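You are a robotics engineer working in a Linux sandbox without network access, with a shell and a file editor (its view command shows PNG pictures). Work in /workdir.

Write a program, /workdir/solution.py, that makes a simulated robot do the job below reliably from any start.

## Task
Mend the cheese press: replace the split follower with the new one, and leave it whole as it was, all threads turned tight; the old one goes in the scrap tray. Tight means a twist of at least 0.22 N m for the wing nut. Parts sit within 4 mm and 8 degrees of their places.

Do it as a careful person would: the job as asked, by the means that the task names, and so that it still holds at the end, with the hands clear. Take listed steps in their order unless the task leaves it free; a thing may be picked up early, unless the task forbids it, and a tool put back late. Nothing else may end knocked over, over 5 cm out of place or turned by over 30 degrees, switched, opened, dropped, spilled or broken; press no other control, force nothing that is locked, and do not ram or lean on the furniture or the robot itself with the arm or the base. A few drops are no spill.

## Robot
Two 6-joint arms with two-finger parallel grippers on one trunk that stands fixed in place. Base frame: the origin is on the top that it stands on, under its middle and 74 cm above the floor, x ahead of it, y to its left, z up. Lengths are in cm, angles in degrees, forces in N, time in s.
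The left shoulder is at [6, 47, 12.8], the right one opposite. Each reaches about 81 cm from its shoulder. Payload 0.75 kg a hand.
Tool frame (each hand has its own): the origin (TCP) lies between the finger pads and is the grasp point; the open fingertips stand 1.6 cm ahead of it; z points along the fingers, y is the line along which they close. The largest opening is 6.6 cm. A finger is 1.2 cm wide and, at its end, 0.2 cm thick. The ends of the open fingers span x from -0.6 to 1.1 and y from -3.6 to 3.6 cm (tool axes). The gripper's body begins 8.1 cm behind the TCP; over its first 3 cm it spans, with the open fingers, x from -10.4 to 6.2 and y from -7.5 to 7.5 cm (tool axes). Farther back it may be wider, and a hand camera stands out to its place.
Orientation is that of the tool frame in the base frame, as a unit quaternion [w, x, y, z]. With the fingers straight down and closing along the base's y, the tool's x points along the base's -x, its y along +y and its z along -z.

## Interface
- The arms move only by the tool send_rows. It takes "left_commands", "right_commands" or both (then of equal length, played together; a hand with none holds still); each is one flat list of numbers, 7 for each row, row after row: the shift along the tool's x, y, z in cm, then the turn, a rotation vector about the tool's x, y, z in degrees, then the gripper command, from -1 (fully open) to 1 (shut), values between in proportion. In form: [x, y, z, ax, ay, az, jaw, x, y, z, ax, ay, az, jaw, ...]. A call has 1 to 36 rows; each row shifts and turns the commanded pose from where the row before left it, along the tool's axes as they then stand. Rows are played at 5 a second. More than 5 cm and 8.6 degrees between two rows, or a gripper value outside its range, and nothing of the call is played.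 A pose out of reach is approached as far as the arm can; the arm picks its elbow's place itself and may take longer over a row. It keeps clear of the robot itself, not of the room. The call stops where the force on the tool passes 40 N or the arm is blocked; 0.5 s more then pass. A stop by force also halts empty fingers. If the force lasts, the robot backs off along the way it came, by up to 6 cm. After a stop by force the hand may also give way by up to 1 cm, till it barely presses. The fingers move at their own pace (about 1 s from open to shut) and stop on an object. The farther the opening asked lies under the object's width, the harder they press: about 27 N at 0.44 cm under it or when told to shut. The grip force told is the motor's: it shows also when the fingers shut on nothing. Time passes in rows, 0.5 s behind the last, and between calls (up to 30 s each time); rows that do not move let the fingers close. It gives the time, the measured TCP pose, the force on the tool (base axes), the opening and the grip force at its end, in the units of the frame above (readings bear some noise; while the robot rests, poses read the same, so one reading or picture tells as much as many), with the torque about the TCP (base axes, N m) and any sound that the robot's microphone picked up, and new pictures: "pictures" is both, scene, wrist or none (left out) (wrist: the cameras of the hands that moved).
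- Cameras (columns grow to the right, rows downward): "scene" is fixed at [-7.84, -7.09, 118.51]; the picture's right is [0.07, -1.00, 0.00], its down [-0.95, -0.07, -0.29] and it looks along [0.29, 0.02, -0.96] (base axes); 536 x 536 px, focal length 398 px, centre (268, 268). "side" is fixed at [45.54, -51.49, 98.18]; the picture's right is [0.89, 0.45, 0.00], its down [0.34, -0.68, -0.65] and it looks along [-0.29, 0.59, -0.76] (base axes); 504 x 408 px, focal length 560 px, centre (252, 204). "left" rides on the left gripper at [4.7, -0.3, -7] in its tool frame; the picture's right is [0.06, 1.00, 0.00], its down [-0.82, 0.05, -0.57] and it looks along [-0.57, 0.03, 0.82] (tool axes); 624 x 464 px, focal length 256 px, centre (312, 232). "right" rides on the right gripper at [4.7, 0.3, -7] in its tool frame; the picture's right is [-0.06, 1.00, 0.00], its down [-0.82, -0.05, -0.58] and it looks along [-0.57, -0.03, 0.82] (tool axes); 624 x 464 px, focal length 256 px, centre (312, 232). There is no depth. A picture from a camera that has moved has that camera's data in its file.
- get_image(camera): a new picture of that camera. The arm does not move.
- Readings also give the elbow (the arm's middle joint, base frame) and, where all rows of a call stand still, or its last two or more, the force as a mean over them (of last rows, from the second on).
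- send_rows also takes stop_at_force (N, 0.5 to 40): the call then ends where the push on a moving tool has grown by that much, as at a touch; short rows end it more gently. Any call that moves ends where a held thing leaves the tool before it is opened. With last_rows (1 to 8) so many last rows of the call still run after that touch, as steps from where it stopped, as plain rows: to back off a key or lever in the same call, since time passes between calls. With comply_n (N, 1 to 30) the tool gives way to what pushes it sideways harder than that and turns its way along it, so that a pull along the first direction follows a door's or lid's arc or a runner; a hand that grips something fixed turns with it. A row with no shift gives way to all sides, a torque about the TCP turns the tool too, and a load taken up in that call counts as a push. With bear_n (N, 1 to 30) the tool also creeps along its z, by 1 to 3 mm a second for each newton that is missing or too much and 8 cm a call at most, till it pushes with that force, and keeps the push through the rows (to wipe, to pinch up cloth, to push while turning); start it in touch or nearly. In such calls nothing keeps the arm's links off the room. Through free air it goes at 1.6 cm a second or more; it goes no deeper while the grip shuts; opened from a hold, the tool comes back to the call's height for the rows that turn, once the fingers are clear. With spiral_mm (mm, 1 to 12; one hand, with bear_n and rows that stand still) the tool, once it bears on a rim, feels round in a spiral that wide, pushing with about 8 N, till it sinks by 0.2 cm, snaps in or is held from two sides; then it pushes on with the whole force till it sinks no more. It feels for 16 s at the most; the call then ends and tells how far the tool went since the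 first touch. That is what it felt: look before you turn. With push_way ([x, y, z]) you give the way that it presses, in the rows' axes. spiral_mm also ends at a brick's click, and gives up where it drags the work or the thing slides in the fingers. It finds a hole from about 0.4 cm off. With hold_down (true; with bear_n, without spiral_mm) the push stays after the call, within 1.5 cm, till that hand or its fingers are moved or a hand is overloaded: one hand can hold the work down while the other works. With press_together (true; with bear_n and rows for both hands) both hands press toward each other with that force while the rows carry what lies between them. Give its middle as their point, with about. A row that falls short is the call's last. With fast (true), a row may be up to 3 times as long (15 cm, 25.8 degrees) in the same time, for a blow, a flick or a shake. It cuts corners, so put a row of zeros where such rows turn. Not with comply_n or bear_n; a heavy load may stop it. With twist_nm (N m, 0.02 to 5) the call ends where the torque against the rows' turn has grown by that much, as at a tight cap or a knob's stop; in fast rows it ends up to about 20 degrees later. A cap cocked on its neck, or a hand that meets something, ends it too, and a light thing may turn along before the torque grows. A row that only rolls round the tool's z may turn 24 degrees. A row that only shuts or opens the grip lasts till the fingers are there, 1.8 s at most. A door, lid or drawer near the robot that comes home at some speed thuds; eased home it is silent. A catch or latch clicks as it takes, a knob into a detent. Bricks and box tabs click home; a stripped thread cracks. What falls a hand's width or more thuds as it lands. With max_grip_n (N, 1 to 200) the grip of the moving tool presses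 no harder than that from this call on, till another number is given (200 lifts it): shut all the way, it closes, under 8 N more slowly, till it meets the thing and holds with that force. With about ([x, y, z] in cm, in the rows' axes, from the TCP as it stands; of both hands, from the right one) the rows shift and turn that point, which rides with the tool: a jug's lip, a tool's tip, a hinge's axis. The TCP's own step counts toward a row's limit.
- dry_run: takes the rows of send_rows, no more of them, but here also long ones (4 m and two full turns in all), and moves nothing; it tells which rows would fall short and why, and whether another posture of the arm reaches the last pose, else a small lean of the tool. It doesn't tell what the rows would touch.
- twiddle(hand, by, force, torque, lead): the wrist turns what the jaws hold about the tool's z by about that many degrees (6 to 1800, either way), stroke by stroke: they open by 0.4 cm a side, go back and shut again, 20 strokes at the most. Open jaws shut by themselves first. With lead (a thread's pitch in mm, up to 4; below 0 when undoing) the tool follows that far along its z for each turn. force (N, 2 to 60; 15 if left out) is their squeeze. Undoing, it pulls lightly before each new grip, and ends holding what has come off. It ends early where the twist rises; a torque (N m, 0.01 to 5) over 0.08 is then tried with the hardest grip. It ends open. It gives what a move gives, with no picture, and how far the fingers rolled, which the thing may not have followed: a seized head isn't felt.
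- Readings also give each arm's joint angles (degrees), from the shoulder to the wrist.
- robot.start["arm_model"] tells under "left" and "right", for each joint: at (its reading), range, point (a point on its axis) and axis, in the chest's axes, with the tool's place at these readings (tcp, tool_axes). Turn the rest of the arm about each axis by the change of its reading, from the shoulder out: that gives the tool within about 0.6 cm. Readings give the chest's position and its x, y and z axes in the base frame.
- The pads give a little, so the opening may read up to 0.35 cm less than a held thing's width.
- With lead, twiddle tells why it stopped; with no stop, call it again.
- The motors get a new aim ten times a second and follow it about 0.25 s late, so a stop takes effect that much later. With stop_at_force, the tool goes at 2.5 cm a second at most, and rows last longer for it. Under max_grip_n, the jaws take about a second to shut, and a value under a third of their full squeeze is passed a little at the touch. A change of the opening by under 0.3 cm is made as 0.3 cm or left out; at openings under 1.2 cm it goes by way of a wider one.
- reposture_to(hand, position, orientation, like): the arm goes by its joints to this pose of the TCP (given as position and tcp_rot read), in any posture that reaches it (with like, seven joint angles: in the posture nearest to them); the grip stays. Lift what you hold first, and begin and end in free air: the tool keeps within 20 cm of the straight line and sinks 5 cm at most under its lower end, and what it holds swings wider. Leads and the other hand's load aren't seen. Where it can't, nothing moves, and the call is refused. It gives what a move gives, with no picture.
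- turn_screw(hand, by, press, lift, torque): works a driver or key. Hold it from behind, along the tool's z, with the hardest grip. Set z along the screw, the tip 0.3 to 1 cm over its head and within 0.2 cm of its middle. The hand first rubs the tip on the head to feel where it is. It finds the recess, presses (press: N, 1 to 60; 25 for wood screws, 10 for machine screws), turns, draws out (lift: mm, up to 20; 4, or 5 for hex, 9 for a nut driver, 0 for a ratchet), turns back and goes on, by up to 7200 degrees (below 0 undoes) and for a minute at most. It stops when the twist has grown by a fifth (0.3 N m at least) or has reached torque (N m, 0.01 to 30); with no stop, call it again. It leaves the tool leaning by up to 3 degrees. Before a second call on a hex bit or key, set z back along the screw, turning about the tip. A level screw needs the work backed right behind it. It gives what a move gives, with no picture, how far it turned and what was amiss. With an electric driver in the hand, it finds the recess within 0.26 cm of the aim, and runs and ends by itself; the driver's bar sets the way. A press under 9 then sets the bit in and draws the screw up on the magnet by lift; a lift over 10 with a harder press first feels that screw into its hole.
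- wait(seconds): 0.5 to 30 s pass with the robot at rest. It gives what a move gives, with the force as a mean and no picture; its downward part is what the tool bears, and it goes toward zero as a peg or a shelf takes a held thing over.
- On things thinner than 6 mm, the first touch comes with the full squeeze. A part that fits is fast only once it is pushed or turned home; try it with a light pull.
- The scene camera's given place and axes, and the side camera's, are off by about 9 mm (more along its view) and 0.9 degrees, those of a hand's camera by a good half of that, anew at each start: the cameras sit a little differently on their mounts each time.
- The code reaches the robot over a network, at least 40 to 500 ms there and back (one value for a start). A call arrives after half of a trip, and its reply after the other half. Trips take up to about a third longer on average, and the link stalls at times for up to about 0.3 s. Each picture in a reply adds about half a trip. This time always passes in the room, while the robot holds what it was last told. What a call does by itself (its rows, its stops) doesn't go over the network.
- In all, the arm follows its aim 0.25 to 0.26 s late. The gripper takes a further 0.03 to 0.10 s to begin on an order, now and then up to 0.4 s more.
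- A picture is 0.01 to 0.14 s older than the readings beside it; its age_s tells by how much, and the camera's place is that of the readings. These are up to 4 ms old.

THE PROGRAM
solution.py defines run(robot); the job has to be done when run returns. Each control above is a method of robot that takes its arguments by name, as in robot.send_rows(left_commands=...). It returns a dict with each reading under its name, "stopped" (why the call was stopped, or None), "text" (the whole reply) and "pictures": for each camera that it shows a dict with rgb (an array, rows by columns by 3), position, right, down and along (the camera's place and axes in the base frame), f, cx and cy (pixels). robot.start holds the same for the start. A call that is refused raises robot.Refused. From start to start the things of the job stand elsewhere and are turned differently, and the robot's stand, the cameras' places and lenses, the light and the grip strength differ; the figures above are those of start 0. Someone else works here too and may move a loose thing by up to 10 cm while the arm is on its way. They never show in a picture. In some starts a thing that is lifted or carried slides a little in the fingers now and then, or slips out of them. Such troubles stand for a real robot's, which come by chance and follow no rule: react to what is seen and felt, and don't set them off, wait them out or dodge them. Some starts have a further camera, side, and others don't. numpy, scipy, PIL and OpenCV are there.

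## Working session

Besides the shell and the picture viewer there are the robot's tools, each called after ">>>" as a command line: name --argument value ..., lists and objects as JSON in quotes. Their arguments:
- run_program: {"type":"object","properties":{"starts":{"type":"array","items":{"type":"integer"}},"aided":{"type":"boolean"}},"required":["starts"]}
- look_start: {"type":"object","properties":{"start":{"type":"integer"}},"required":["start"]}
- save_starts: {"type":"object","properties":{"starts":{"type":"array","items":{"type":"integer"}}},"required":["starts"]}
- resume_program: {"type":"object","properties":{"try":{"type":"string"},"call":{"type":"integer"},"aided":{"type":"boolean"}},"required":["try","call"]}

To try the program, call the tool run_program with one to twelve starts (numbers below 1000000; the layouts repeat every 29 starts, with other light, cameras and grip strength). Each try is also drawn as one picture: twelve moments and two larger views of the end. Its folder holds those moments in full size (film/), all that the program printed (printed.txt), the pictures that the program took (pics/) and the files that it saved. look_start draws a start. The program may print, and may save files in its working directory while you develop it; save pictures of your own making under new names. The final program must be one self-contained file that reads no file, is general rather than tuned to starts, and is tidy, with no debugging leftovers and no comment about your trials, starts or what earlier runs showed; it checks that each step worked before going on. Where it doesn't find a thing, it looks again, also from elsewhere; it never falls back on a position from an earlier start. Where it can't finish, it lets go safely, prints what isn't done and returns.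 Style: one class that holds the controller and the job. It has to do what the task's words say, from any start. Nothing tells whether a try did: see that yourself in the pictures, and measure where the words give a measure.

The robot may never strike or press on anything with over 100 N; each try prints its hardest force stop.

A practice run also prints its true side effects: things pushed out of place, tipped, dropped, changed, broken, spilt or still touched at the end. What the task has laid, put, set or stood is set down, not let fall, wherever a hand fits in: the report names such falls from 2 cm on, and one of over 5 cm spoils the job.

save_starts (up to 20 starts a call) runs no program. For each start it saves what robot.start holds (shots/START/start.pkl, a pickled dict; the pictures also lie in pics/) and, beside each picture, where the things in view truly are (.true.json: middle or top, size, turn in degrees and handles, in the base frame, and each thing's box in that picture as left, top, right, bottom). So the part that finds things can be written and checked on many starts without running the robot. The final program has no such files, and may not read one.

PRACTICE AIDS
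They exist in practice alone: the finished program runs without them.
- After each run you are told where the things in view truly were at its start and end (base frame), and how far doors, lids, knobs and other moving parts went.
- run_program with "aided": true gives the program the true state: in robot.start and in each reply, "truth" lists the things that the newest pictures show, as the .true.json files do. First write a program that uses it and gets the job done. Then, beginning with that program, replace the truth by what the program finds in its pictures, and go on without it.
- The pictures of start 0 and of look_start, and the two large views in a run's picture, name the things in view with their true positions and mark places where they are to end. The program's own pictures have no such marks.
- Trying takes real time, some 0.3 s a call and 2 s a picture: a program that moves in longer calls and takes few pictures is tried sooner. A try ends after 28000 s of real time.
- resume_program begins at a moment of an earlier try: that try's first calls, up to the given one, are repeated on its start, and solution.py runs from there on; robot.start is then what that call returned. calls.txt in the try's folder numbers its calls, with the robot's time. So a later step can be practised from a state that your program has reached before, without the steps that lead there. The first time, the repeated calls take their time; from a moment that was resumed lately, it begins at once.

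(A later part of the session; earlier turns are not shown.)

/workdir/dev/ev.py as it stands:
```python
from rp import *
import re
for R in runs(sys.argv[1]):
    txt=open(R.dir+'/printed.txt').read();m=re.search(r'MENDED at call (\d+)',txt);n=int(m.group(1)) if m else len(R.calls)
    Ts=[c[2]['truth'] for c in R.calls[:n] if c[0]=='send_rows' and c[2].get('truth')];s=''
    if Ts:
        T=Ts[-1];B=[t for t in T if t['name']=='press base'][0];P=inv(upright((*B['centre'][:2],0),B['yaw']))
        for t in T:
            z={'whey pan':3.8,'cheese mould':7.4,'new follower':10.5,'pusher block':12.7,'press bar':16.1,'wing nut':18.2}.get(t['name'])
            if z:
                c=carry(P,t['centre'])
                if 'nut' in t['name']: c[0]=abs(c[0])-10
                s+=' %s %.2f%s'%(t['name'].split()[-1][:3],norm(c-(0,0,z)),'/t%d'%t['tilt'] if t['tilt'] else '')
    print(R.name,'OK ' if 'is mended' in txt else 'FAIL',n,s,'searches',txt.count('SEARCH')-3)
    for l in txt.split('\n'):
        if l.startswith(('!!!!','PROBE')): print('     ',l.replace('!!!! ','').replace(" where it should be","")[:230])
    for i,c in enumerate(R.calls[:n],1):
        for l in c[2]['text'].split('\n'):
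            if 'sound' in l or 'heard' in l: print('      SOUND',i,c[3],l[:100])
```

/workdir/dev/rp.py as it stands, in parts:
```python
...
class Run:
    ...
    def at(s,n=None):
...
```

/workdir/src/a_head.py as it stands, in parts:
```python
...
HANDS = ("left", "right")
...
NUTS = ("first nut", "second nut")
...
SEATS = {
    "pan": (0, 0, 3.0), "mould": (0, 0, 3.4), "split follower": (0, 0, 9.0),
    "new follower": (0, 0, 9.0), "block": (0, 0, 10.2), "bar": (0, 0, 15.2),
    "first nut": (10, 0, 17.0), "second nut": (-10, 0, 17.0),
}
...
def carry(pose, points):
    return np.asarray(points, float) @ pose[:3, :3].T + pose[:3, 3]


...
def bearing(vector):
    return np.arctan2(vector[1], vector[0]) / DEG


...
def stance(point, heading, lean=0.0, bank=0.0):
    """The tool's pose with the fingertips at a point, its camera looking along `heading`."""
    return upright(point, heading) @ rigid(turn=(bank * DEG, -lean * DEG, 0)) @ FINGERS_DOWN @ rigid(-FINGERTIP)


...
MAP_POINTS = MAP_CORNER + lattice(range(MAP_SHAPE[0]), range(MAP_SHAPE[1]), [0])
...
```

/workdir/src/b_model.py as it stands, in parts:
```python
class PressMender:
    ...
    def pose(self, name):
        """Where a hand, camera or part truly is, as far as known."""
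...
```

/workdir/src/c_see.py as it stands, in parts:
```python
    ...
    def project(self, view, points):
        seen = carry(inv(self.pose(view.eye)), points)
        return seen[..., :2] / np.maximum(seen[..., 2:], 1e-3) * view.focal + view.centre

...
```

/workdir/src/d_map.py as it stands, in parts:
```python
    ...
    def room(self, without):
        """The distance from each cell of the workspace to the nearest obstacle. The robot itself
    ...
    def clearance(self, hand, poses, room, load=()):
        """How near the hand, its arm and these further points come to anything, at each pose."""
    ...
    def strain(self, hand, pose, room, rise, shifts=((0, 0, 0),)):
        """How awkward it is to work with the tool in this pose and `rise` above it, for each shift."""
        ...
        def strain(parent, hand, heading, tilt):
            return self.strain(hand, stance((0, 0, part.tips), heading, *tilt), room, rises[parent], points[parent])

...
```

>>> run_program --starts '[108,110,111,113,115,88,92,99,101,109,112,114]' --aided true

```text
start 108: the program ran to its end; ended at 222 s after 111 calls; force stops 0; side effects: none; picture: runs/029_start108/film.png
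truly, at the start (base frame, cm): press base middle [6.8, 21.6, 9.3], turned 154.0 degrees; whey pan middle [6.8, 21.6, 3.8], turned 154.0 degrees; cheese mould middle [6.8, 21.6, 7.4], turned 154.0 degrees; new follower middle [22.1, -7.8, 1.6], turned -91.0 degrees; pusher block middle [6.8, 21.6, 12.7], turned 154.0 degrees; press bar middle [6.8, 21.6, 16.1], turned 154.0 degrees; wing nut middle [15.7, 17.2, 18.2], turned 154.0 degrees; wing nut middle [-2.2, 26.0, 18.2], turned 154.0 degrees; split follower middle [6.8, 21.6, 10.5], turned 154.0 degrees; scrap top [4.0, -18.0, 0.4], turned 90.0 degrees
truly, at the end (base frame, cm): press base middle [6.8, 21.6, 9.3], turned 154.0 degrees; whey pan middle [6.8, 21.6, 3.8], turned 154.0 degrees; cheese mould middle [6.8, 21.6, 7.4], turned 154.0 degrees; new follower middle [22.1, -7.8, 1.6], turned -91.0 degrees; pusher block middle [6.8, 21.6, 12.7], turned 154.0 degrees; press bar middle [6.8, 21.6, 16.1], turned 154.0 degrees; wing nut middle [24.9, 49.7, 1.2], turned -16.0 degrees; wing nut middle [-2.2, 26.0, 18.2], turned 154.0 degrees; split follower middle [6.8, 21.6, 10.5], turned 154.0 degrees; scrap top [4.0, -18.0, 0.4], turned 90.0 degrees

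start 110: the program ran to its end; ended at 1251 s after 584 calls; force stops 0; side effects: none; picture: runs/029_start110/film.png
truly, at the start (base frame, cm): press base middle [6.3, 21.6, 9.3], turned 60.0 degrees; whey pan middle [6.3, 21.6, 3.8], turned 60.0 degrees; cheese mould middle [6.3, 21.6, 7.4], turned 60.0 degrees; new follower middle [17.1, -1.8, 1.6], turned 155.0 degrees; pusher block middle [6.3, 21.6, 12.7], turned 60.0 degrees; press bar middle [6.3, 21.6, 16.1], turned 60.0 degrees; wing nut middle [1.3, 13.0, 18.2], turned 60.0 degrees; wing nut middle [11.4, 30.3, 18.2], turned 60.0 degrees; split follower middle [6.3, 21.6, 10.5], turned 60.0 degrees; scrap top [4.0, -18.0, 0.4], turned 90.0 degrees
truly, at the end (base frame, cm): press base middle [6.3, 21.7, 9.3], turned 60.0 degrees; whey pan middle [6.3, 21.7, 3.8], turned 60.0 degrees; cheese mould middle [6.3, 21.7, 7.4], turned 60.0 degrees; new follower middle [6.2, 21.6, 10.5], turned 110.0 degrees; pusher block middle [6.2, 21.6, 12.7], turned 121.0 degrees; press bar middle [6.3, 21.7, 16.1], turned 60.0 degrees; wing nut middle [1.3, 13.1, 18.2], turned 18.0 degrees; wing nut middle [11.3, 30.4, 18.2], turned 111.0 degrees; split follower middle [4.9, -18.5, 2.0], turned 91.0 degrees; scrap top [4.0, -18.0, 0.4], turned 90.0 degrees

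start 111: the program ran to its end; ended at 1112 s after 595 calls; force stops 0; side effects: none; picture: runs/029_start111/film.png
truly, at the start (base frame, cm): press base middle [14.8, 24.0, 9.3], turned 92.0 degrees; whey pan middle [14.8, 24.0, 3.8], turned 92.0 degrees; cheese mould middle [14.8, 24.0, 7.4], turned 92.0 degrees; new follower middle [24.7, -6.5, 1.6], turned -131.0 degrees; pusher block middle [14.8, 24.0, 12.7], turned 92.0 degrees; press bar middle [14.8, 24.0, 16.1], turned 92.0 degrees; wing nut middle [15.1, 14.0, 18.2], turned 92.0 degrees; wing nut middle [14.4, 34.0, 18.2], turned 92.0 degrees; split follower middle [14.8, 24.0, 10.5], turned 92.0 degrees; scrap top [4.0, -18.0, 0.4], turned 90.0 degrees
truly, at the end (base frame, cm): press base middle [14.7, 24.1, 9.3], turned 92.0 degrees; whey pan middle [14.7, 24.1, 3.8], turned 92.0 degrees; cheese mould middle [14.7, 24.1, 7.4], turned 92.0 degrees; new follower middle [14.7, 24.1, 10.5], turned -149.0 degrees; pusher block middle [14.6, 24.1, 12.7], turned 92.0 degrees; press bar middle [14.7, 24.1, 16.1], turned 92.0 degrees; wing nut middle [15.1, 14.1, 18.2], turned -69.0 degrees; wing nut middle [14.3, 34.1, 18.2], turned 167.0 degrees; split follower middle [3.9, -18.1, 2.0], turned 170.0 degrees; scrap top [4.0, -18.0, 0.4], turned 90.0 degrees

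start 113: the program ran to its end; ended at 1104 s after 596 calls; force stops 0; side effects: none; picture: runs/029_start113/film.png
truly, at the start (base frame, cm): press base middle [19.3, -5.4, 9.3], turned -111.0 degrees; whey pan middle [19.3, -5.4, 3.8], turned -111.0 degrees; cheese mould middle [19.3, -5.4, 7.4], turned -111.0 degrees; new follower middle [2.4, 19.4, 1.6], turned 58.0 degrees; pusher block middle [19.3, -5.4, 12.7], turned -111.0 degrees; press bar middle [19.3, -5.4, 16.1], turned -111.0 degrees; wing nut middle [22.8, 4.0, 18.2], turned -111.0 degrees; wing nut middle [15.7, -14.7, 18.2], turned -111.0 degrees; split follower middle [19.3, -5.4, 10.5], turned -111.0 degrees; scrap top [21.0, 23.0, 0.4], turned -90.0 degrees; leaflet middle [49.0, 10.1, 13.3], turned -85.0 degrees; scrap tray middle [21.0, 23.0, 1.3], turned -90.0 degrees
truly, at the end (base frame, cm): press base middle [19.2, -5.3, 9.3], turned -110.0 degrees; whey pan middle [19.2, -5.3, 3.8], turned -110.0 degrees; cheese mould middle [19.2, -5.3, 7.4], turned -110.0 degrees; new follower middle [19.2, -5.3, 10.5], turned 104.0 degrees; pusher block middle [19.2, -5.3, 12.7], turned -126.0 degrees; press bar middle [19.2, -5.4, 16.1], turned -111.0 degrees; wing nut middle [22.7, 4.0, 18.2], turned 142.0 degrees; wing nut middle [15.8, -14.7, 18.2], turned 55.0 degrees; split follower middle [21.2, 22.9, 2.0], turned -91.0 degrees; scrap top [21.0, 23.0, 0.4], turned -90.0 degrees; scrap tray middle [21.0, 23.0, 1.3], turned -90.0 degrees

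start 115: the program ran to its end; ended at 1159 s after 586 calls; force stops 0; side effects: none; picture: runs/029_start115/film.png
truly, at the start (base frame, cm): press base middle [18.1, 16.3, 9.3], turned 75.0 degrees; whey pan middle [18.1, 16.3, 3.8], turned 75.0 degrees; cheese mould middle [18.1, 16.3, 7.4], turned 75.0 degrees; new follower middle [29.9, -14.4, 1.6], turned 17.0 degrees; pusher block middle [18.1, 16.3, 12.7], turned 75.0 degrees; press bar middle [18.1, 16.3, 16.1], turned 75.0 degrees; wing nut middle [15.6, 6.6, 18.2], turned 75.0 degrees; wing nut middle [20.7, 25.9, 18.2], turned 75.0 degrees; split follower middle [18.1, 16.3, 10.5], turned 75.0 degrees; scrap top [9.0, -23.0, 0.4], turned 90.0 degrees
truly, at the end (base frame, cm): press base middle [17.9, 16.4, 9.3], turned 75.0 degrees; whey pan middle [17.9, 16.4, 3.8], turned 75.0 degrees; cheese mould middle [18.0, 16.4, 7.4], turned 75.0 degrees; new follower middle [18.0, 16.3, 10.5], turned -73.0 degrees; pusher block middle [17.9, 16.2, 12.7], turned 90.0 degrees; press bar middle [18.0, 16.3, 16.1], turned 75.0 degrees; wing nut middle [15.3, 6.7, 18.2], turned -161.0 degrees; wing nut middle [20.5, 26.0, 18.2], turned 127.0 degrees; split follower middle [8.9, -23.1, 2.0], turned -89.0 degrees; scrap top [9.0, -23.0, 0.4], turned 90.0 degrees; scrap tray middle [9.0, -23.0, 1.3], turned 90.0 degrees

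start 88: the program ran to its end; ended at 1276 s after 616 calls; force stops 0; side effects: none; picture: runs/029_start88/film.png
truly, at the start (base frame, cm): press base middle [19.6, 11.7, 9.3], turned 93.0 degrees; whey pan middle [19.6, 11.7, 3.8], turned 93.0 degrees; cheese mould middle [19.6, 11.7, 7.4], turned 93.0 degrees; new follower middle [21.8, -20.4, 1.6], turned 35.0 degrees; pusher block middle [19.6, 11.7, 12.7], turned 93.0 degrees; press bar middle [19.6, 11.7, 16.1], turned 93.0 degrees; wing nut middle [20.2, 1.7, 18.2], turned 93.0 degrees; wing nut middle [19.1, 21.6, 18.2], turned 93.0 degrees; split follower middle [19.6, 11.7, 10.5], turned 93.0 degrees; scrap top [4.0, -23.0, 0.4], turned 90.0 degrees
truly, at the end (base frame, cm): press base middle [19.5, 11.8, 9.3], turned 94.0 degrees; whey pan middle [19.5, 11.7, 3.8], turned 94.0 degrees; cheese mould middle [19.5, 11.7, 7.4], turned 94.0 degrees; new follower middle [19.5, 11.8, 10.5], turned -101.0 degrees; pusher block middle [19.5, 11.7, 12.7], turned 108.0 degrees; press bar middle [19.4, 11.7, 16.1], turned 94.0 degrees; wing nut middle [20.2, 1.8, 18.2], turned 100.0 degrees; wing nut middle [18.9, 21.7, 18.2], turned -68.0 degrees; split follower middle [4.1, -23.1, 2.0], turned 14.0 degrees; scrap top [4.0, -23.0, 0.4], turned 90.0 degrees

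start 92: the program ran to its end; ended at 1148 s after 635 calls; force stops 0; side effects: none; picture: runs/029_start92/film.png
truly, at the start (base frame, cm): press base middle [18.2, -12.9, 9.3], turned -108.0 degrees; whey pan middle [18.2, -12.9, 3.8], turned -108.0 degrees; cheese mould middle [18.2, -12.9, 7.4], turned -108.0 degrees; new follower middle [2.8, 29.4, 1.6], turned 27.0 degrees; pusher block middle [18.2, -12.9, 12.7], turned -108.0 degrees; press bar middle [18.2, -12.9, 16.1], turned -108.0 degrees; wing nut middle [21.4, -3.4, 18.2], turned -108.0 degrees; wing nut middle [15.1, -22.4, 18.2], turned -108.0 degrees; split follower middle [18.2, -12.9, 10.5], turned -108.0 degrees; scrap top [21.0, 23.0, 0.4], turned -90.0 degrees; scrap tray middle [21.0, 23.0, 1.3], turned -90.0 degrees
truly, at the end (base frame, cm): press base middle [18.2, -12.8, 9.3], turned -108.0 degrees; whey pan middle [18.2, -12.8, 3.8], turned -108.0 degrees; cheese mould middle [18.2, -12.8, 7.4], turned -108.0 degrees; new follower middle [18.3, -12.7, 10.5], turned 148.0 degrees; pusher block middle [18.4, -12.7, 12.7], turned -109.0 degrees; press bar middle [18.4, -12.8, 16.1], turned -108.0 degrees; wing nut middle [21.4, -3.3, 18.2], turned 20.0 degrees; wing nut middle [15.1, -22.3, 18.2], turned 63.0 degrees; split follower middle [21.1, 23.1, 2.0], turned -136.0 degrees; scrap top [21.0, 23.0, 0.4], turned -90.0 degrees; scrap tray middle [21.0, 23.0, 1.3], turned -90.0 degrees

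start 99: the program ran to its end; ended at 1063 s after 574 calls; force stops 0; side effects: none; picture: runs/029_start99/film.png
truly, at the start (base frame, cm): press base middle [19.0, -6.1, 9.3], turned -71.0 degrees; whey pan middle [19.0, -6.1, 3.8], turned -71.0 degrees; cheese mould middle [19.0, -6.1, 7.4], turned -71.0 degrees; new follower middle [1.8, 20.3, 1.6], turned 123.0 degrees; pusher block middle [19.0, -6.1, 12.7], turned -71.0 degrees; press bar middle [19.0, -6.1, 16.1], turned -71.0 degrees; wing nut middle [15.6, 3.3, 18.2], turned -71.0 degrees; wing nut middle [22.3, -15.5, 18.2], turned -71.0 degrees; split follower middle [19.0, -6.1, 10.5], turned -71.0 degrees; scrap top [21.0, 23.0, 0.4], turned -90.0 degrees; leaflet middle [46.5, 5.5, 13.3], turned -84.0 degrees; scrap tray middle [21.0, 23.0, 1.3], turned -90.0 degrees
truly, at the end (base frame, cm): press base middle [18.9, -6.1, 9.3], turned -71.0 degrees; whey pan middle [19.0, -6.1, 3.8], turned -71.0 degrees; cheese mould middle [19.0, -6.1, 7.4], turned -71.0 degrees; new follower middle [19.0, -6.1, 10.5], turned 138.0 degrees; pusher block middle [19.0, -6.1, 12.7], turned -92.0 degrees; press bar middle [19.0, -6.0, 16.1], turned -71.0 degrees; wing nut middle [15.6, 3.4, 18.2], turned 132.0 degrees; wing nut middle [22.3, -15.5, 18.2], turned 50.0 degrees; split follower middle [21.1, 23.0, 2.0], turned -29.0 degrees; scrap top [21.0, 23.0, 0.4], turned -90.0 degrees; scrap tray middle [21.0, 23.0, 1.3], turned -90.0 degrees

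start 101: the program ran to its end; ended at 1132 s after 555 calls; force stops 0; side effects: none; picture: runs/029_start101/film.png
truly, at the start (base frame, cm): press base middle [17.6, -7.7, 9.3], turned -96.0 degrees; whey pan middle [17.6, -7.7, 3.8], turned -96.0 degrees; cheese mould middle [17.6, -7.7, 7.4], turned -96.0 degrees; new follower middle [4.0, 25.2, 1.6], turned 31.0 degrees; pusher block middle [17.6, -7.7, 12.7], turned -96.0 degrees; press bar middle [17.6, -7.7, 16.1], turned -96.0 degrees; wing nut middle [18.5, 2.2, 18.2], turned -96.0 degrees; wing nut middle [16.6, -17.7, 18.2], turned -96.0 degrees; split follower middle [17.6, -7.7, 10.5], turned -96.0 degrees; scrap top [21.0, 23.0, 0.4], turned -90.0 degrees; leaflet middle [44.6, -2.9, 13.3], turned -84.0 degrees; scrap tray middle [21.0, 23.0, 1.3], turned -90.0 degrees
truly, at the end (base frame, cm): press base middle [17.6, -7.7, 9.3], turned -95.0 degrees; whey pan middle [17.6, -7.7, 3.8], turned -95.0 degrees; cheese mould middle [17.6, -7.7, 7.4], turned -95.0 degrees; new follower middle [17.6, -7.6, 10.5], turned 76.0 degrees; pusher block middle [17.7, -7.6, 12.7], turned -107.0 degrees; press bar middle [17.7, -7.7, 16.1], turned -96.0 degrees; wing nut middle [18.6, 2.2, 18.2], turned 126.0 degrees; wing nut middle [16.7, -17.7, 18.2], turned 44.0 degrees; split follower middle [21.1, 23.0, 2.0], turned -90.0 degrees; scrap top [21.0, 23.0, 0.4], turned -90.0 degrees; scrap tray middle [21.0, 23.0, 1.3], turned -90.0 degrees

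start 109: the program ran to its end; ended at 1090 s after 578 calls; force stops 0; side effects: none; picture: runs/029_start109/film.png
truly, at the start (base frame, cm): press base middle [10.9, 26.2, 9.3], turned 32.0 degrees; whey pan middle [10.9, 26.2, 3.8], turned 32.0 degrees; cheese mould middle [10.9, 26.2, 7.4], turned 32.0 degrees; new follower middle [20.2, 4.0, 1.6], turned 87.0 degrees; pusher block middle [10.9, 26.2, 12.7], turned 32.0 degrees; press bar middle [10.9, 26.2, 16.1], turned 32.0 degrees; wing nut middle [2.5, 20.8, 18.2], turned 32.0 degrees; wing nut middle [19.4, 31.5, 18.2], turned 32.0 degrees; split follower middle [10.9, 26.2, 10.5], turned 32.0 degrees; scrap top [4.0, -18.0, 0.4], turned 90.0 degrees
truly, at the end (base frame, cm): press base middle [10.8, 26.4, 9.3], turned 32.0 degrees; whey pan middle [10.8, 26.4, 3.8], turned 32.0 degrees; cheese mould middle [10.8, 26.4, 7.4], turned 32.0 degrees; new follower middle [10.8, 26.4, 10.5], turned 42.0 degrees; pusher block middle [10.8, 26.3, 12.7], turned -16.0 degrees; press bar middle [10.7, 26.3, 16.1], turned 32.0 degrees; wing nut middle [2.3, 21.1, 18.2], turned -2.0 degrees; wing nut middle [19.3, 31.7, 18.2], turned 124.0 degrees; split follower middle [4.0, -18.2, 2.0], turned 74.0 degrees; scrap top [4.0, -18.0, 0.4], turned 90.0 degrees

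start 112: the program ran to its end; ended at 1308 s after 616 calls; force stops 0; side effects: none; picture: runs/029_start112/film.png
truly, at the start (base frame, cm): press base middle [20.3, 16.2, 9.3], turned 84.0 degrees; whey pan middle [20.3, 16.2, 3.8], turned 84.0 degrees; cheese mould middle [20.3, 16.2, 7.4], turned 84.0 degrees; new follower middle [21.9, -18.3, 1.6], turned -98.0 degrees; pusher block middle [20.3, 16.2, 12.7], turned 84.0 degrees; press bar middle [20.3, 16.2, 16.1], turned 84.0 degrees; wing nut middle [19.2, 6.2, 18.2], turned 84.0 degrees; wing nut middle [21.4, 26.1, 18.2], turned 84.0 degrees; split follower middle [20.3, 16.2, 10.5], turned 84.0 degrees; scrap top [4.0, -18.0, 0.4], turned 90.0 degrees
truly, at the end (base frame, cm): press base middle [20.2, 16.2, 9.3], turned 83.0 degrees; whey pan middle [20.2, 16.2, 3.8], turned 83.0 degrees; cheese mould middle [20.2, 16.2, 7.4], turned 83.0 degrees; new follower middle [20.3, 16.2, 10.5], turned -70.0 degrees; pusher block middle [20.3, 16.1, 12.7], turned 43.0 degrees; press bar middle [20.3, 16.2, 16.1], turned 83.0 degrees; wing nut middle [19.0, 6.3, 18.2], turned -138.0 degrees; wing nut middle [21.4, 26.2, 18.2], turned 128.0 degrees; split follower middle [4.3, -18.1, 2.0], turned 15.0 degrees; scrap top [4.0, -18.0, 0.4], turned 90.0 degrees

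start 114: the program ran to its end; ended at 1268 s after 647 calls; force stops 0; side effects: none; picture: runs/029_start114/film.png
truly, at the start (base frame, cm): press base middle [16.5, 8.0, 9.3], turned 87.0 degrees; whey pan middle [16.5, 8.0, 3.8], turned 87.0 degrees; cheese mould middle [16.5, 8.0, 7.4], turned 87.0 degrees; new follower middle [24.8, -16.7, 1.6], turned -14.0 degrees; pusher block middle [16.5, 8.0, 12.7], turned 87.0 degrees; press bar middle [16.5, 8.0, 16.1], turned 87.0 degrees; wing nut middle [15.9, -2.0, 18.2], turned 87.0 degrees; wing nut middle [17.1, 18.0, 18.2], turned 87.0 degrees; split follower middle [16.5, 8.0, 10.5], turned 87.0 degrees; scrap top [4.0, -18.0, 0.4], turned 90.0 degrees; scrap tray middle [4.0, -18.0, 1.3], turned 90.0 degrees
truly, at the end (base frame, cm): press base middle [16.5, 8.0, 9.3], turned 87.0 degrees; whey pan middle [16.5, 8.0, 3.8], turned 87.0 degrees; cheese mould middle [16.5, 7.9, 7.4], turned 86.0 degrees; new follower middle [16.6, 7.9, 10.5], turned -15.0 degrees; pusher block middle [16.4, 7.9, 12.7], turned 136.0 degrees; press bar middle [16.5, 7.9, 16.1], turned 87.0 degrees; wing nut middle [15.9, -2.0, 18.2], turned 166.0 degrees; wing nut middle [17.1, 17.9, 18.2], turned -73.0 degrees; split follower middle [3.9, -18.5, 2.0], turned 71.0 degrees; scrap top [4.0, -18.0, 0.4], turned 90.0 degrees
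```

```bash
cd /workdir/dev; export OMP_NUM_THREADS=1; python3 ev.py '029*'; tail -c 6500 ../runs/029_start108/printed.txt | cut -c1-260; cat /tmp/pl0.txt | cut -c1-220
```

```text
029_start88 OK  616  pan 0.10 mou 0.10 fol 0.00 blo 0.10 bar 0.14 nut 0.02 nut 0.12 searches 4
029_start92 OK  635  pan 0.00 mou 0.00 fol 0.14 blo 0.22 bar 0.20 nut 0.11 nut 0.01 searches 5
029_start99 OK  574  pan 0.10 mou 0.10 fol 0.10 blo 0.10 bar 0.14 nut 0.06 nut 0.15 searches 2
029_start101 OK  555  pan 0.00 mou 0.00 fol 0.10 blo 0.14 bar 0.10 nut 0.14 nut 0.05 searches 4
029_start108 FAIL 111  pan 0.00 mou 0.00 fol 34.32 blo 0.00 bar 0.00 nut 37.78 nut 0.02 searches 0
      Unfinished 108 the second nut is out of reach
029_start109 OK  578  pan 0.00 mou 0.00 fol 0.00 blo 0.10 bar 0.14 nut 0.02 nut 0.02 searches 5
029_start110 OK  584  pan 0.00 mou 0.00 fol 0.14 blo 0.14 bar 0.00 nut 0.06 nut 0.04 searches 4
029_start111 OK  595  pan 0.00 mou 0.00 fol 0.00 blo 0.10 bar 0.00 nut 0.05 nut 0.05 searches 13
029_start112 OK  616  pan 0.00 mou 0.00 fol 0.10 blo 0.14 bar 0.10 nut 0.03 nut 0.08 searches 4
029_start113 OK  596  pan 0.00 mou 0.00 fol 0.00 blo 0.00 bar 0.10 nut 0.13 nut 0.02 searches 5
029_start114 OK  647  pan 0.00 mou 0.10 fol 0.14 blo 0.14 bar 0.10 nut 0.08 nut 0.12 searches 31
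      Setback 269 the split follower slipped out of the fingers
      Setback 364 the bar isn't seen
      Setback 385 the bar slipped out of the fingers
029_start115 OK  586  pan 0.00 mou 0.10 fol 0.14 blo 0.20 bar 0.14 nut 0.04 nut 0.06 searches 4
se [-0.35 -0.21 -0.05] y0.9 | block [-0.34 -0.2  -0.  ] | first nut [-0.2  -0.06 -0.03] y1.7 | mould [-0.36 -0.22  0.01] | new follower [ 0.34 -0.05 -0.05] | split follower [-0.33 -0.17  0.05] | tray [ 0.37 -0.79  0.  ]
91 t188 bring/take/move l 4 [15.34 15.75 22.59] F [ 0.1  1.5 -3.4] Tz -0.07 w 4.41 
  FIT 92 bring/take {'bar': 0.76, 'base': 0.78, 'block': 0.73, 'first ': 0.76, 'left': 1.0, 'mould': 0.65, 'new fo': 0.9, 'pan': 0.45, 'split ': 0.59, 'tray': 0.62}  | bar [-0.36 -0.25  0.  ] y1.0 | base [-0.37 -0.24 -0.05] y0.9 | block [-0.36 -0.22 -0.  ] | f
93 t191 bring/take/settle/move l 4 [15.24 15.91 19.79] F [-2.   4.8 -1.4] Tz 0.03 w 4.41 
94 t192 bring/take/settle/move l 3 [15.23 15.78 19.62] F [-0.9  4.6 -3.3] Tz -0.02 w 4.41 
  SETTLED [-0.01 -0.03 -0.08] [-0.13 -0.08 -0.13]
95 t193 bring/take/grip l 2 [15.23 15.77 19.63] F [-1.5  2.  -0.8] Tz -0.02 w 1.68 
  FIT 96 bring/take {'bar': 0.6, 'base': 0.76, 'first ': 0.9, 'left': 0.84, 'mould': 0.58, 'new fo': 0.92, 'pan': 0.39}  | bar [-0.36 -0.25  0.  ] y1.0 | base [-0.37 -0.24 -0.05] y1.0 | first nut [-0.22 -0.01 -0.03] y1.2 | mould [-0.38 -0.26  0.01] | new follo
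97 t196 bring/take/rise/move l 7 [15.28 15.69 21.79] F [ 1.8 -3.2 -1.1] Tz -0.01 w 1.68 
  FIT 98 bring/take {'bar': 0.45, 'base': 0.74, 'block': 0.71, 'first ': 0.87, 'left': 0.88, 'mould': 0.76, 'new fo': 0.95, 'pan': 0.43, 'split ': 0.66}  | bar [-0.36 -0.25  0.01] y1.1 | base [-0.37 -0.24 -0.05] y1.1 | block [-0.36 -0.22 -0.  ] | first nut [-0
99 t203 bring/put/reach/travel l 31 [24.87 49.34  5.09] F [-4.8 -0.8  2.1] Tz -0.03 w 1.68 
  FIT 100 bring/put {'first ': 0.77, 'left': 0.84}  | first nut [-0.77  0.35  0.02] y1.4 tilt 0.9/1
101 t206 bring/put/lower/move l 5 [25.2  49.53  4.17] F [-2.3 -0.4 -2.1] Tz -0.07 w 1.68 
102 t208 bring/put/lower/move l 5 [25.2  49.62  3.39] F [-1.7  0.6 -0.5] Tz -0.06 w 1.68 
103 t209 bring/put/lower/move l 5 [25.26 49.75  2.61] F [ 0.9 -1.2  0.6] Tz -0.05 w 1.68 
104 t211 bring/put/lower/move l 5 [25.33 49.73  1.77] F [0.  1.2 1.5] Tz -0.08 w 1.68 
  FIT 105 bring/put {'first ': 0.82, 'left': 0.84}  | first nut [-0.81  0.37 -0.01] y1.0
106 t213 bring/put/grip l 2 [25.34 49.7   1.78] F [1.7 1.2 0.1] Tz -0.08 w 4.37 
107 t214 bring/put/rise/move l 5 [25.44 49.61  5.82] F [ 6.   0.5 -2.6] Tz -0.01 w 4.37 
  FIT 108 bring/put {'first ': 0.93, 'left': 0.97}  | first nut [-0.79  0.38  0.02] y1.1
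!!!! Unfinished 108 the second nut is out of reach
Stopped, as the second nut is out of reach. Not done: take off the second nut; take off the bar; take off the block; put the split follower in the scrap tray; fit the new follower; fit the block; fit the bar; fit the first nut; run the first nut down; fit the 
109 t216 let_go/back_off/grip l 2 [25.4  49.65  5.82] F [-3.4 -0.7 -2. ] Tz 0.01 w 6.59 
110 t218 let_go/back_off/rise/move l 7 [25.41 49.65  9.75] F [ 0.6 -0.4 -2.7] Tz -0.04 w 6.59 
111 t222 let_go/rest/travel l 13 [30.79 46.48 31.69] F [1.9 0.3 1.5] Tz 0.02 w 6.59 
MENDED at call 111 {'first nut': 6.0, 'second nut': 0.0}
END clock 222.0 real 373 cpu 35 pictures 22
                                                                                                                                                                                                                                                                    
```

View /workdir/runs/029_start108/film.png

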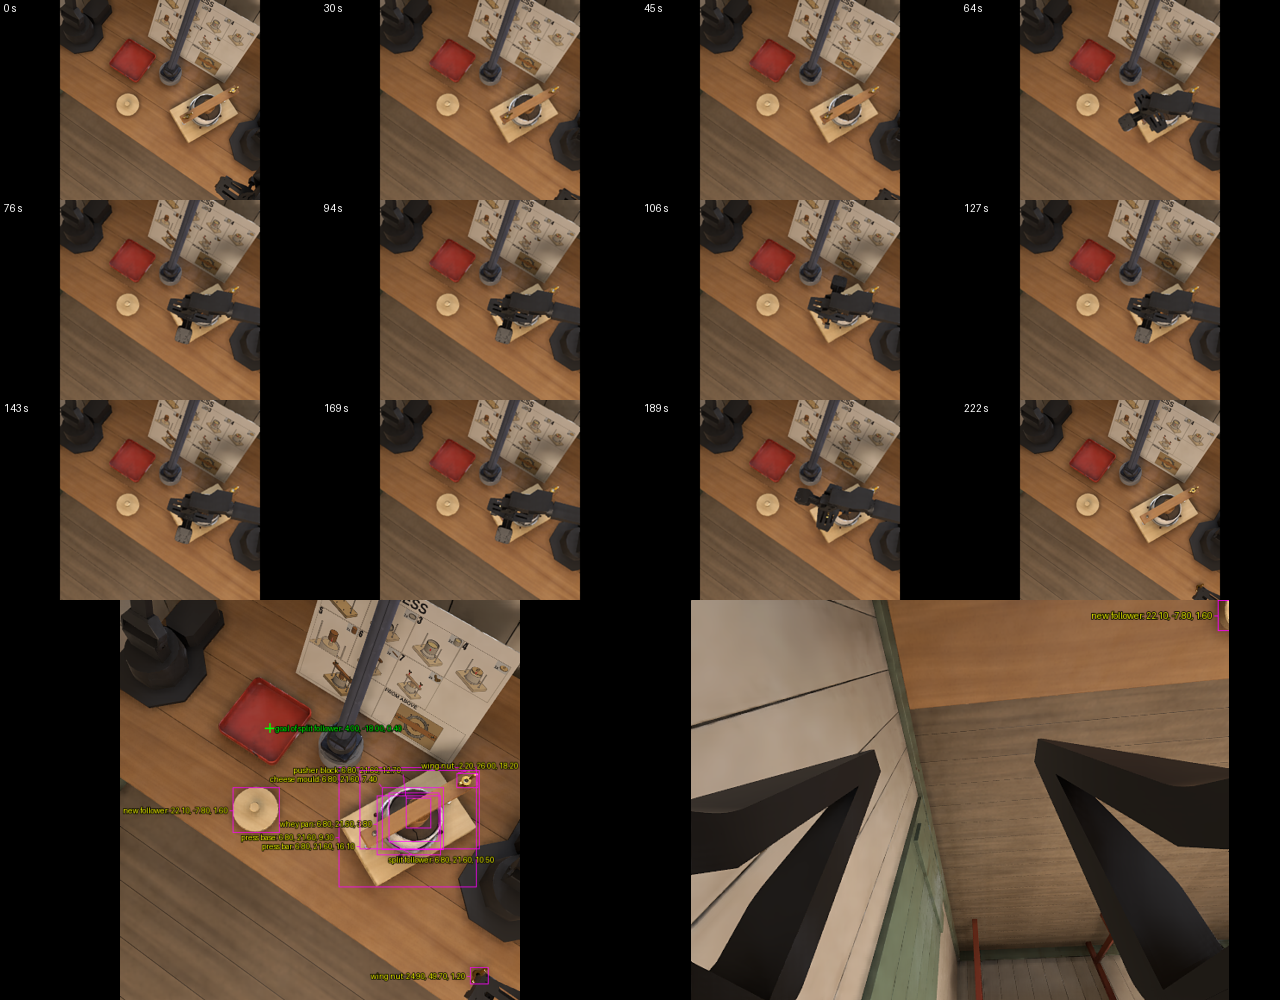

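```bash
cd /workdir/dev; export OMP_NUM_THREADS=1; ps aux | grep pl.py | head -3; cat /tmp/pl0.txt | cut -c1-200; cat > q.py <<'E'
from rp import *
R=Run('029_start108');J,v=R.at(108)
nut=NUTS[1];room,point=J.room(nut),carry(J.pose('base'),SEATS[nut]);print(point)
for hand in HANDS:
    b=bearing(point-J.arms[hand].shoulder)
    print(hand,b,[(int(r),round(float(J.clearance(hand,stance(point,b+r)[None],room)[0]),1),round(float(J.strain(hand,stance(point,b+r),room,3.5)[0]),0)) for r in range(-165,166,15)])
n=[s[0] for s in R.snaps if s[1]=='scene'][1];J2,v=R.at(n)
im=(v.image-15).clip(0,255).astype(np.uint8);im=cv2.resize(im,None,fx=2,fy=2)
for m,c in ((J.table,(0,255,0)),(J.clutter==27,(255,0,255)),(J.clutter>30,(0,255,255))):
    e=m&~ndimage.binary_erosion(m)
    for p in J2.project(v,MAP_POINTS[e.ravel()])*2: cv2.circle(im,tuple(p.astype(int)),1,c,-1)
cv2.imwrite('/tmp/a.png',im[300:,:,::-1])
E
python3 q.py
```

```text
agent    13103  0.0  0.0   4320  2704 ?        S    04:58   0:00 grep pl.py
 0 l0 l37 fir:l1/0m6 sec:l3/0m4 bar:l0/0m4 blo:l0/2m5 spl:l1/0m4:r1/0 new:lL7,4/3 blo:l2/0 bar:l0/0 fir:l0/0 sec:l0/0 254s
 1 l0 l0 fir:l0/0m6 sec:l4/0m6 bar:l0/0m5 blo:l0/1m5 spl:lL7,4/5m3:r0/0 new:rL21,8/23 blo:l1/0 bar:l0/0 fir:l0/0 sec:l0/3 53s
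 2 r0 l0 fir:r1/0m6 sec:l0/0m8 bar:l0/0m5 blo:l0/0m6 spl:rL7,6/2 new:rL7,2/6 blo:l0/0 bar:l0/0 fir:r0/1 sec:l0/0 118s
 3 l0 l0 fir:l0/0m5 sec:l0/0m6 bar:l0/0m5 blo:l0/2m4 spl:l2/0m5:r0/0 new:r0/0m2:lL14,7/7 blo:l1/0 bar:l0/0 fir:l0/0 sec:l0/0 79s
 4 r0 l0 fir:r0/0m6 sec:l1/0m6 bar:r0/0m5 blo:r0/0m6 spl:lL7,8/2 new:lL7,4/7 blo:r0/0 bar:r0/0 fir:r0/0 sec:l0/1 260s
 5 r0 r0 fir:r2/0m15 sec:r0/0m5 bar:r0/0m6 blo:r0/0m5 spl:rL7,3/5m3:l1/0 new:l2/1m3:rL7,5/3 blo:r0/0 bar:r0/0 fir:r0/2 sec:r0/0 96s
 6 l0 l0 fir:l0/0m5 sec:l0/0m7 bar:l0/0m6 blo:l0/1m5 spl:l1/2m4:r0/0 new:r0/0m4:l4/0 blo:l1/0 bar:l0/0 fir:l0/0 sec:l0/0 127s
 7 l0 l0 fir:l0/1m7 sec:l0/0m5 bar:l0/1m5 blo:l0/2m4 spl:l1/0m3:r2/0 new:lL7,5/3 blo:l2/0 bar:l1/0 fir:l1/0 sec:l0/0 85s
 8 l0 l67 fir:l1/2m3 sec:l3/5m5 bar:l0/0m5 blo:l1/3m3 spl:l1/0m3:rL14,7/5 new:l1/0 blo:l2/0 bar:l1/0 fir:l1/0 sec:l5/1 218s
 9 l0 l0 fir:l0/0m8 sec:l4/0m6 bar:l0/0m5 blo:l0/1m4 spl:rL21,19/9 new:rL14,5/inf blo:l2/0 bar:l0/0 fir:l0/0 sec:l0/4 288s
10 r0 r-75 fir:r0/0m6 sec:r3/0m6 bar:r7/0m6 blo:r2/0m6 spl:r2/2m2:lL21,34/9 new:l1/18m2:r30/6 blo:r0/2 bar:r0/7 fir:r0/0 sec:r0/2 254s
11 l0 l0 fir:l0/2m5 sec:l0/0m3 bar:l0/0m4 blo:l0/4m5 spl:l0/0m3:r3/0 new:l1/0 blo:l6/0 bar:l0/0 fir:l1/0 sec:l0/0 101s
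12 r0 l0 fir:r0/0m6 sec:l1/0m6 bar:r0/0m5 blo:r0/0m6 spl:lL7,7/2 new:lL7,3/7 blo:r0/0 bar:r0/0 fir:r0/0 sec:l0/1 436s
13 l0 l0 fir:l0/0m6 sec:l0/0m5 bar:l0/0m5 blo:l0/1m5 spl:l1/1m3:r2/0 new:l1/2 blo:l1/0 bar:l0/0 fir:l0/0 sec:l1/0 243s
14 l0 r0 fir:l2/0m6 sec:r0/0m5 bar:r0/0m5 blo:r0/0m6 spl:lL14,10/5 new:lL14,5/9 blo:r1/0 bar:r0/0 fir:l1/2 sec:r0/0 119s
15 l0 l67 fir:l0/0m6 sec:l1/1m6 bar:l0/0m6 blo:l0/2m6 spl:l1/0m6:r0/0 new:r0/0m4:lL14,7/6 blo:l2/0 bar:l0/0 fir:l0/0 sec:l2/0 69s
16 l0 l0 fir:l0/0m7 sec:l0/0m6 bar:l0/0m5 blo:l0/0m6 spl:l1/1m6:r0/0 new:r0/0m2:lL14,8/6 blo:l0/0 bar:l0/0 fir:l0/0 sec:l0/0 101s
17 l0 r0 fir:l0/0m9 sec:r2/0m5 bar:l0/0m5 blo:l0/0m6 spl:rL14,11/5 new:rL14,5/11 blo:l0/0 bar:l0/0 fir:l0/0 sec:r0/2 85s
18 l0 l0 fir:l0/0m6 sec:l0/0m5 bar:l0/0m5 blo:l0/0m5 spl:l1/1m4:r0/0 new:lL14,6/7 blo:l0/0 bar:l0/0 fir:l0/0 sec:l0/0 60s
19 l0 l0 fir:l0/0m5 sec:l0/1m5 bar:l0/0m6 blo:l0/1m6 spl:l1/2m2:r2/0 new:l3/0 blo:l2/0 bar:l0/0 fir:l0/0 sec:l1/0 72s
20 l0 l0 fir:l0/0m6 sec:l0/0m5 bar:l0/0m5 blo:l0/1m6 spl:l1/1m5:r0/0 new:r0/2m2:l5/0 blo:l1/0 bar:l0/0 fir:l0/0 sec:l1/0 74s
21 l75 l0 fir:l2/0m7 sec:l0/0m6 bar:l0/0m4 blo:l0/2m6 spl:l1/0m3:r1/0 new:lL7,7/3 blo:l2/0 bar:l0/0 fir:l0/1 sec:l5/0 89s
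22 l0 l45 fir:l0/0m6 sec:l3/0m4 bar:l0/0m4 blo:l0/0m3 spl:lL7,2/5m3:r0/0 new:l0/0 blo:l0/0 bar:l0/0 fir:l0/0 sec:l0/0 56s
23 l0 l67 fir:l0/0m6 sec:l7/1m6 bar:l0/0m5 blo:l0/2m6 spl:l1/0m4:rL14,7/5 new:l1/1 blo:l2/0 bar:l0/0 fir:l0/0 sec:l1/0 67s
24 l0 l0 fir:l0/0m6 sec:l0/0m5 bar:l0/0m4 blo:l0/2m6 spl:l1/0m4:r1/0 new:lL14,8/5 blo:l2/0 bar:l0/0 fir:l0/0 sec:l0/0 70s
25 l0 l0 fir:l0/0m5 sec:l1/0m6 bar:l0/0m5 blo:l0/1m5 spl:l1/2m4:r1/0 new:r0/0m2:lL21,11/14 blo:l1/0 bar:l0/0 fir:l0/0 sec:l0/1 66s
26 l0 r0 fir:l2/0m6 sec:r0/0m8 bar:r1/0m5 blo:r0/0m7 spl:lL7,6/2 new:lL7,3/5 blo:r0/0 bar:r0/1 fir:l0/2 sec:r0/0 65s
27 l0 r0 fir:l0/0m9 sec:r2/0m6 bar:l0/0m5 blo:l0/1m5 spl:rL14,9/5 new:rL14,5/10 blo:l1/0 bar:l0/0 fir:l0/0 sec:r0/2 42s
28 l0 l0 fir:l0/0m7 sec:l0/0m5 bar:l0/0m5 blo:l0/1m6 spl:l1/2m5:r0/0 new:r0/0m4:lL7,4/3 blo:l1/0 bar:l0/0 fir:l0/0 sec:l0/0 66s
[-2.64 25.57 17.  ]
left -112.0081011741614 [(-165, 3.0, 16.0), (-150, 1.6, 24.0), (-135, 2.2, 14.0), (-120, 2.1, 15.0), (-105, 1.4, 25.0), (-90, 2.4, 10.0), (-75, 3.2, 4.0), (-60, 0.9, 37.0), (-45, 0.0, inf), (-30, 0.0, inf), (-15, 0.0, inf), (0, 2.4, 9.0), (15, 2.2, 11.0), (30, 1.5, 23.0), (45, 2.1, 13.0), (60, 2.2, 12.0), (75, 1.8, 17.0), (90, 3.2, 4.0), (105, 4.7, 2.0), (120, 4.0, 3.0), (135, 3.7, 5.0), (150, 3.7, 7.0), (165, 4.2, 13.0)]
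right 96.80064210794785 [(-165, 2.1, inf), (-150, 2.3, inf), (-135, 1.8, inf), (-120, 2.8, inf), (-105, 2.8, inf), (-90, 2.9, inf), (-75, 2.9, inf), (-60, 2.8, inf), (-45, 2.8, inf), (-30, 2.7, inf), (-15, 2.7, inf), (0, 1.7, inf), (15, 2.3, inf), (30, 2.1, inf), (45, 1.4, inf), (60, 2.3, inf), (75, 2.3, inf), (90, 1.1, inf), (105, 0.0, inf), (120, 0.0, inf), (135, 0.0, inf), (150, 2.2, inf), (165, 2.4, inf)]
```

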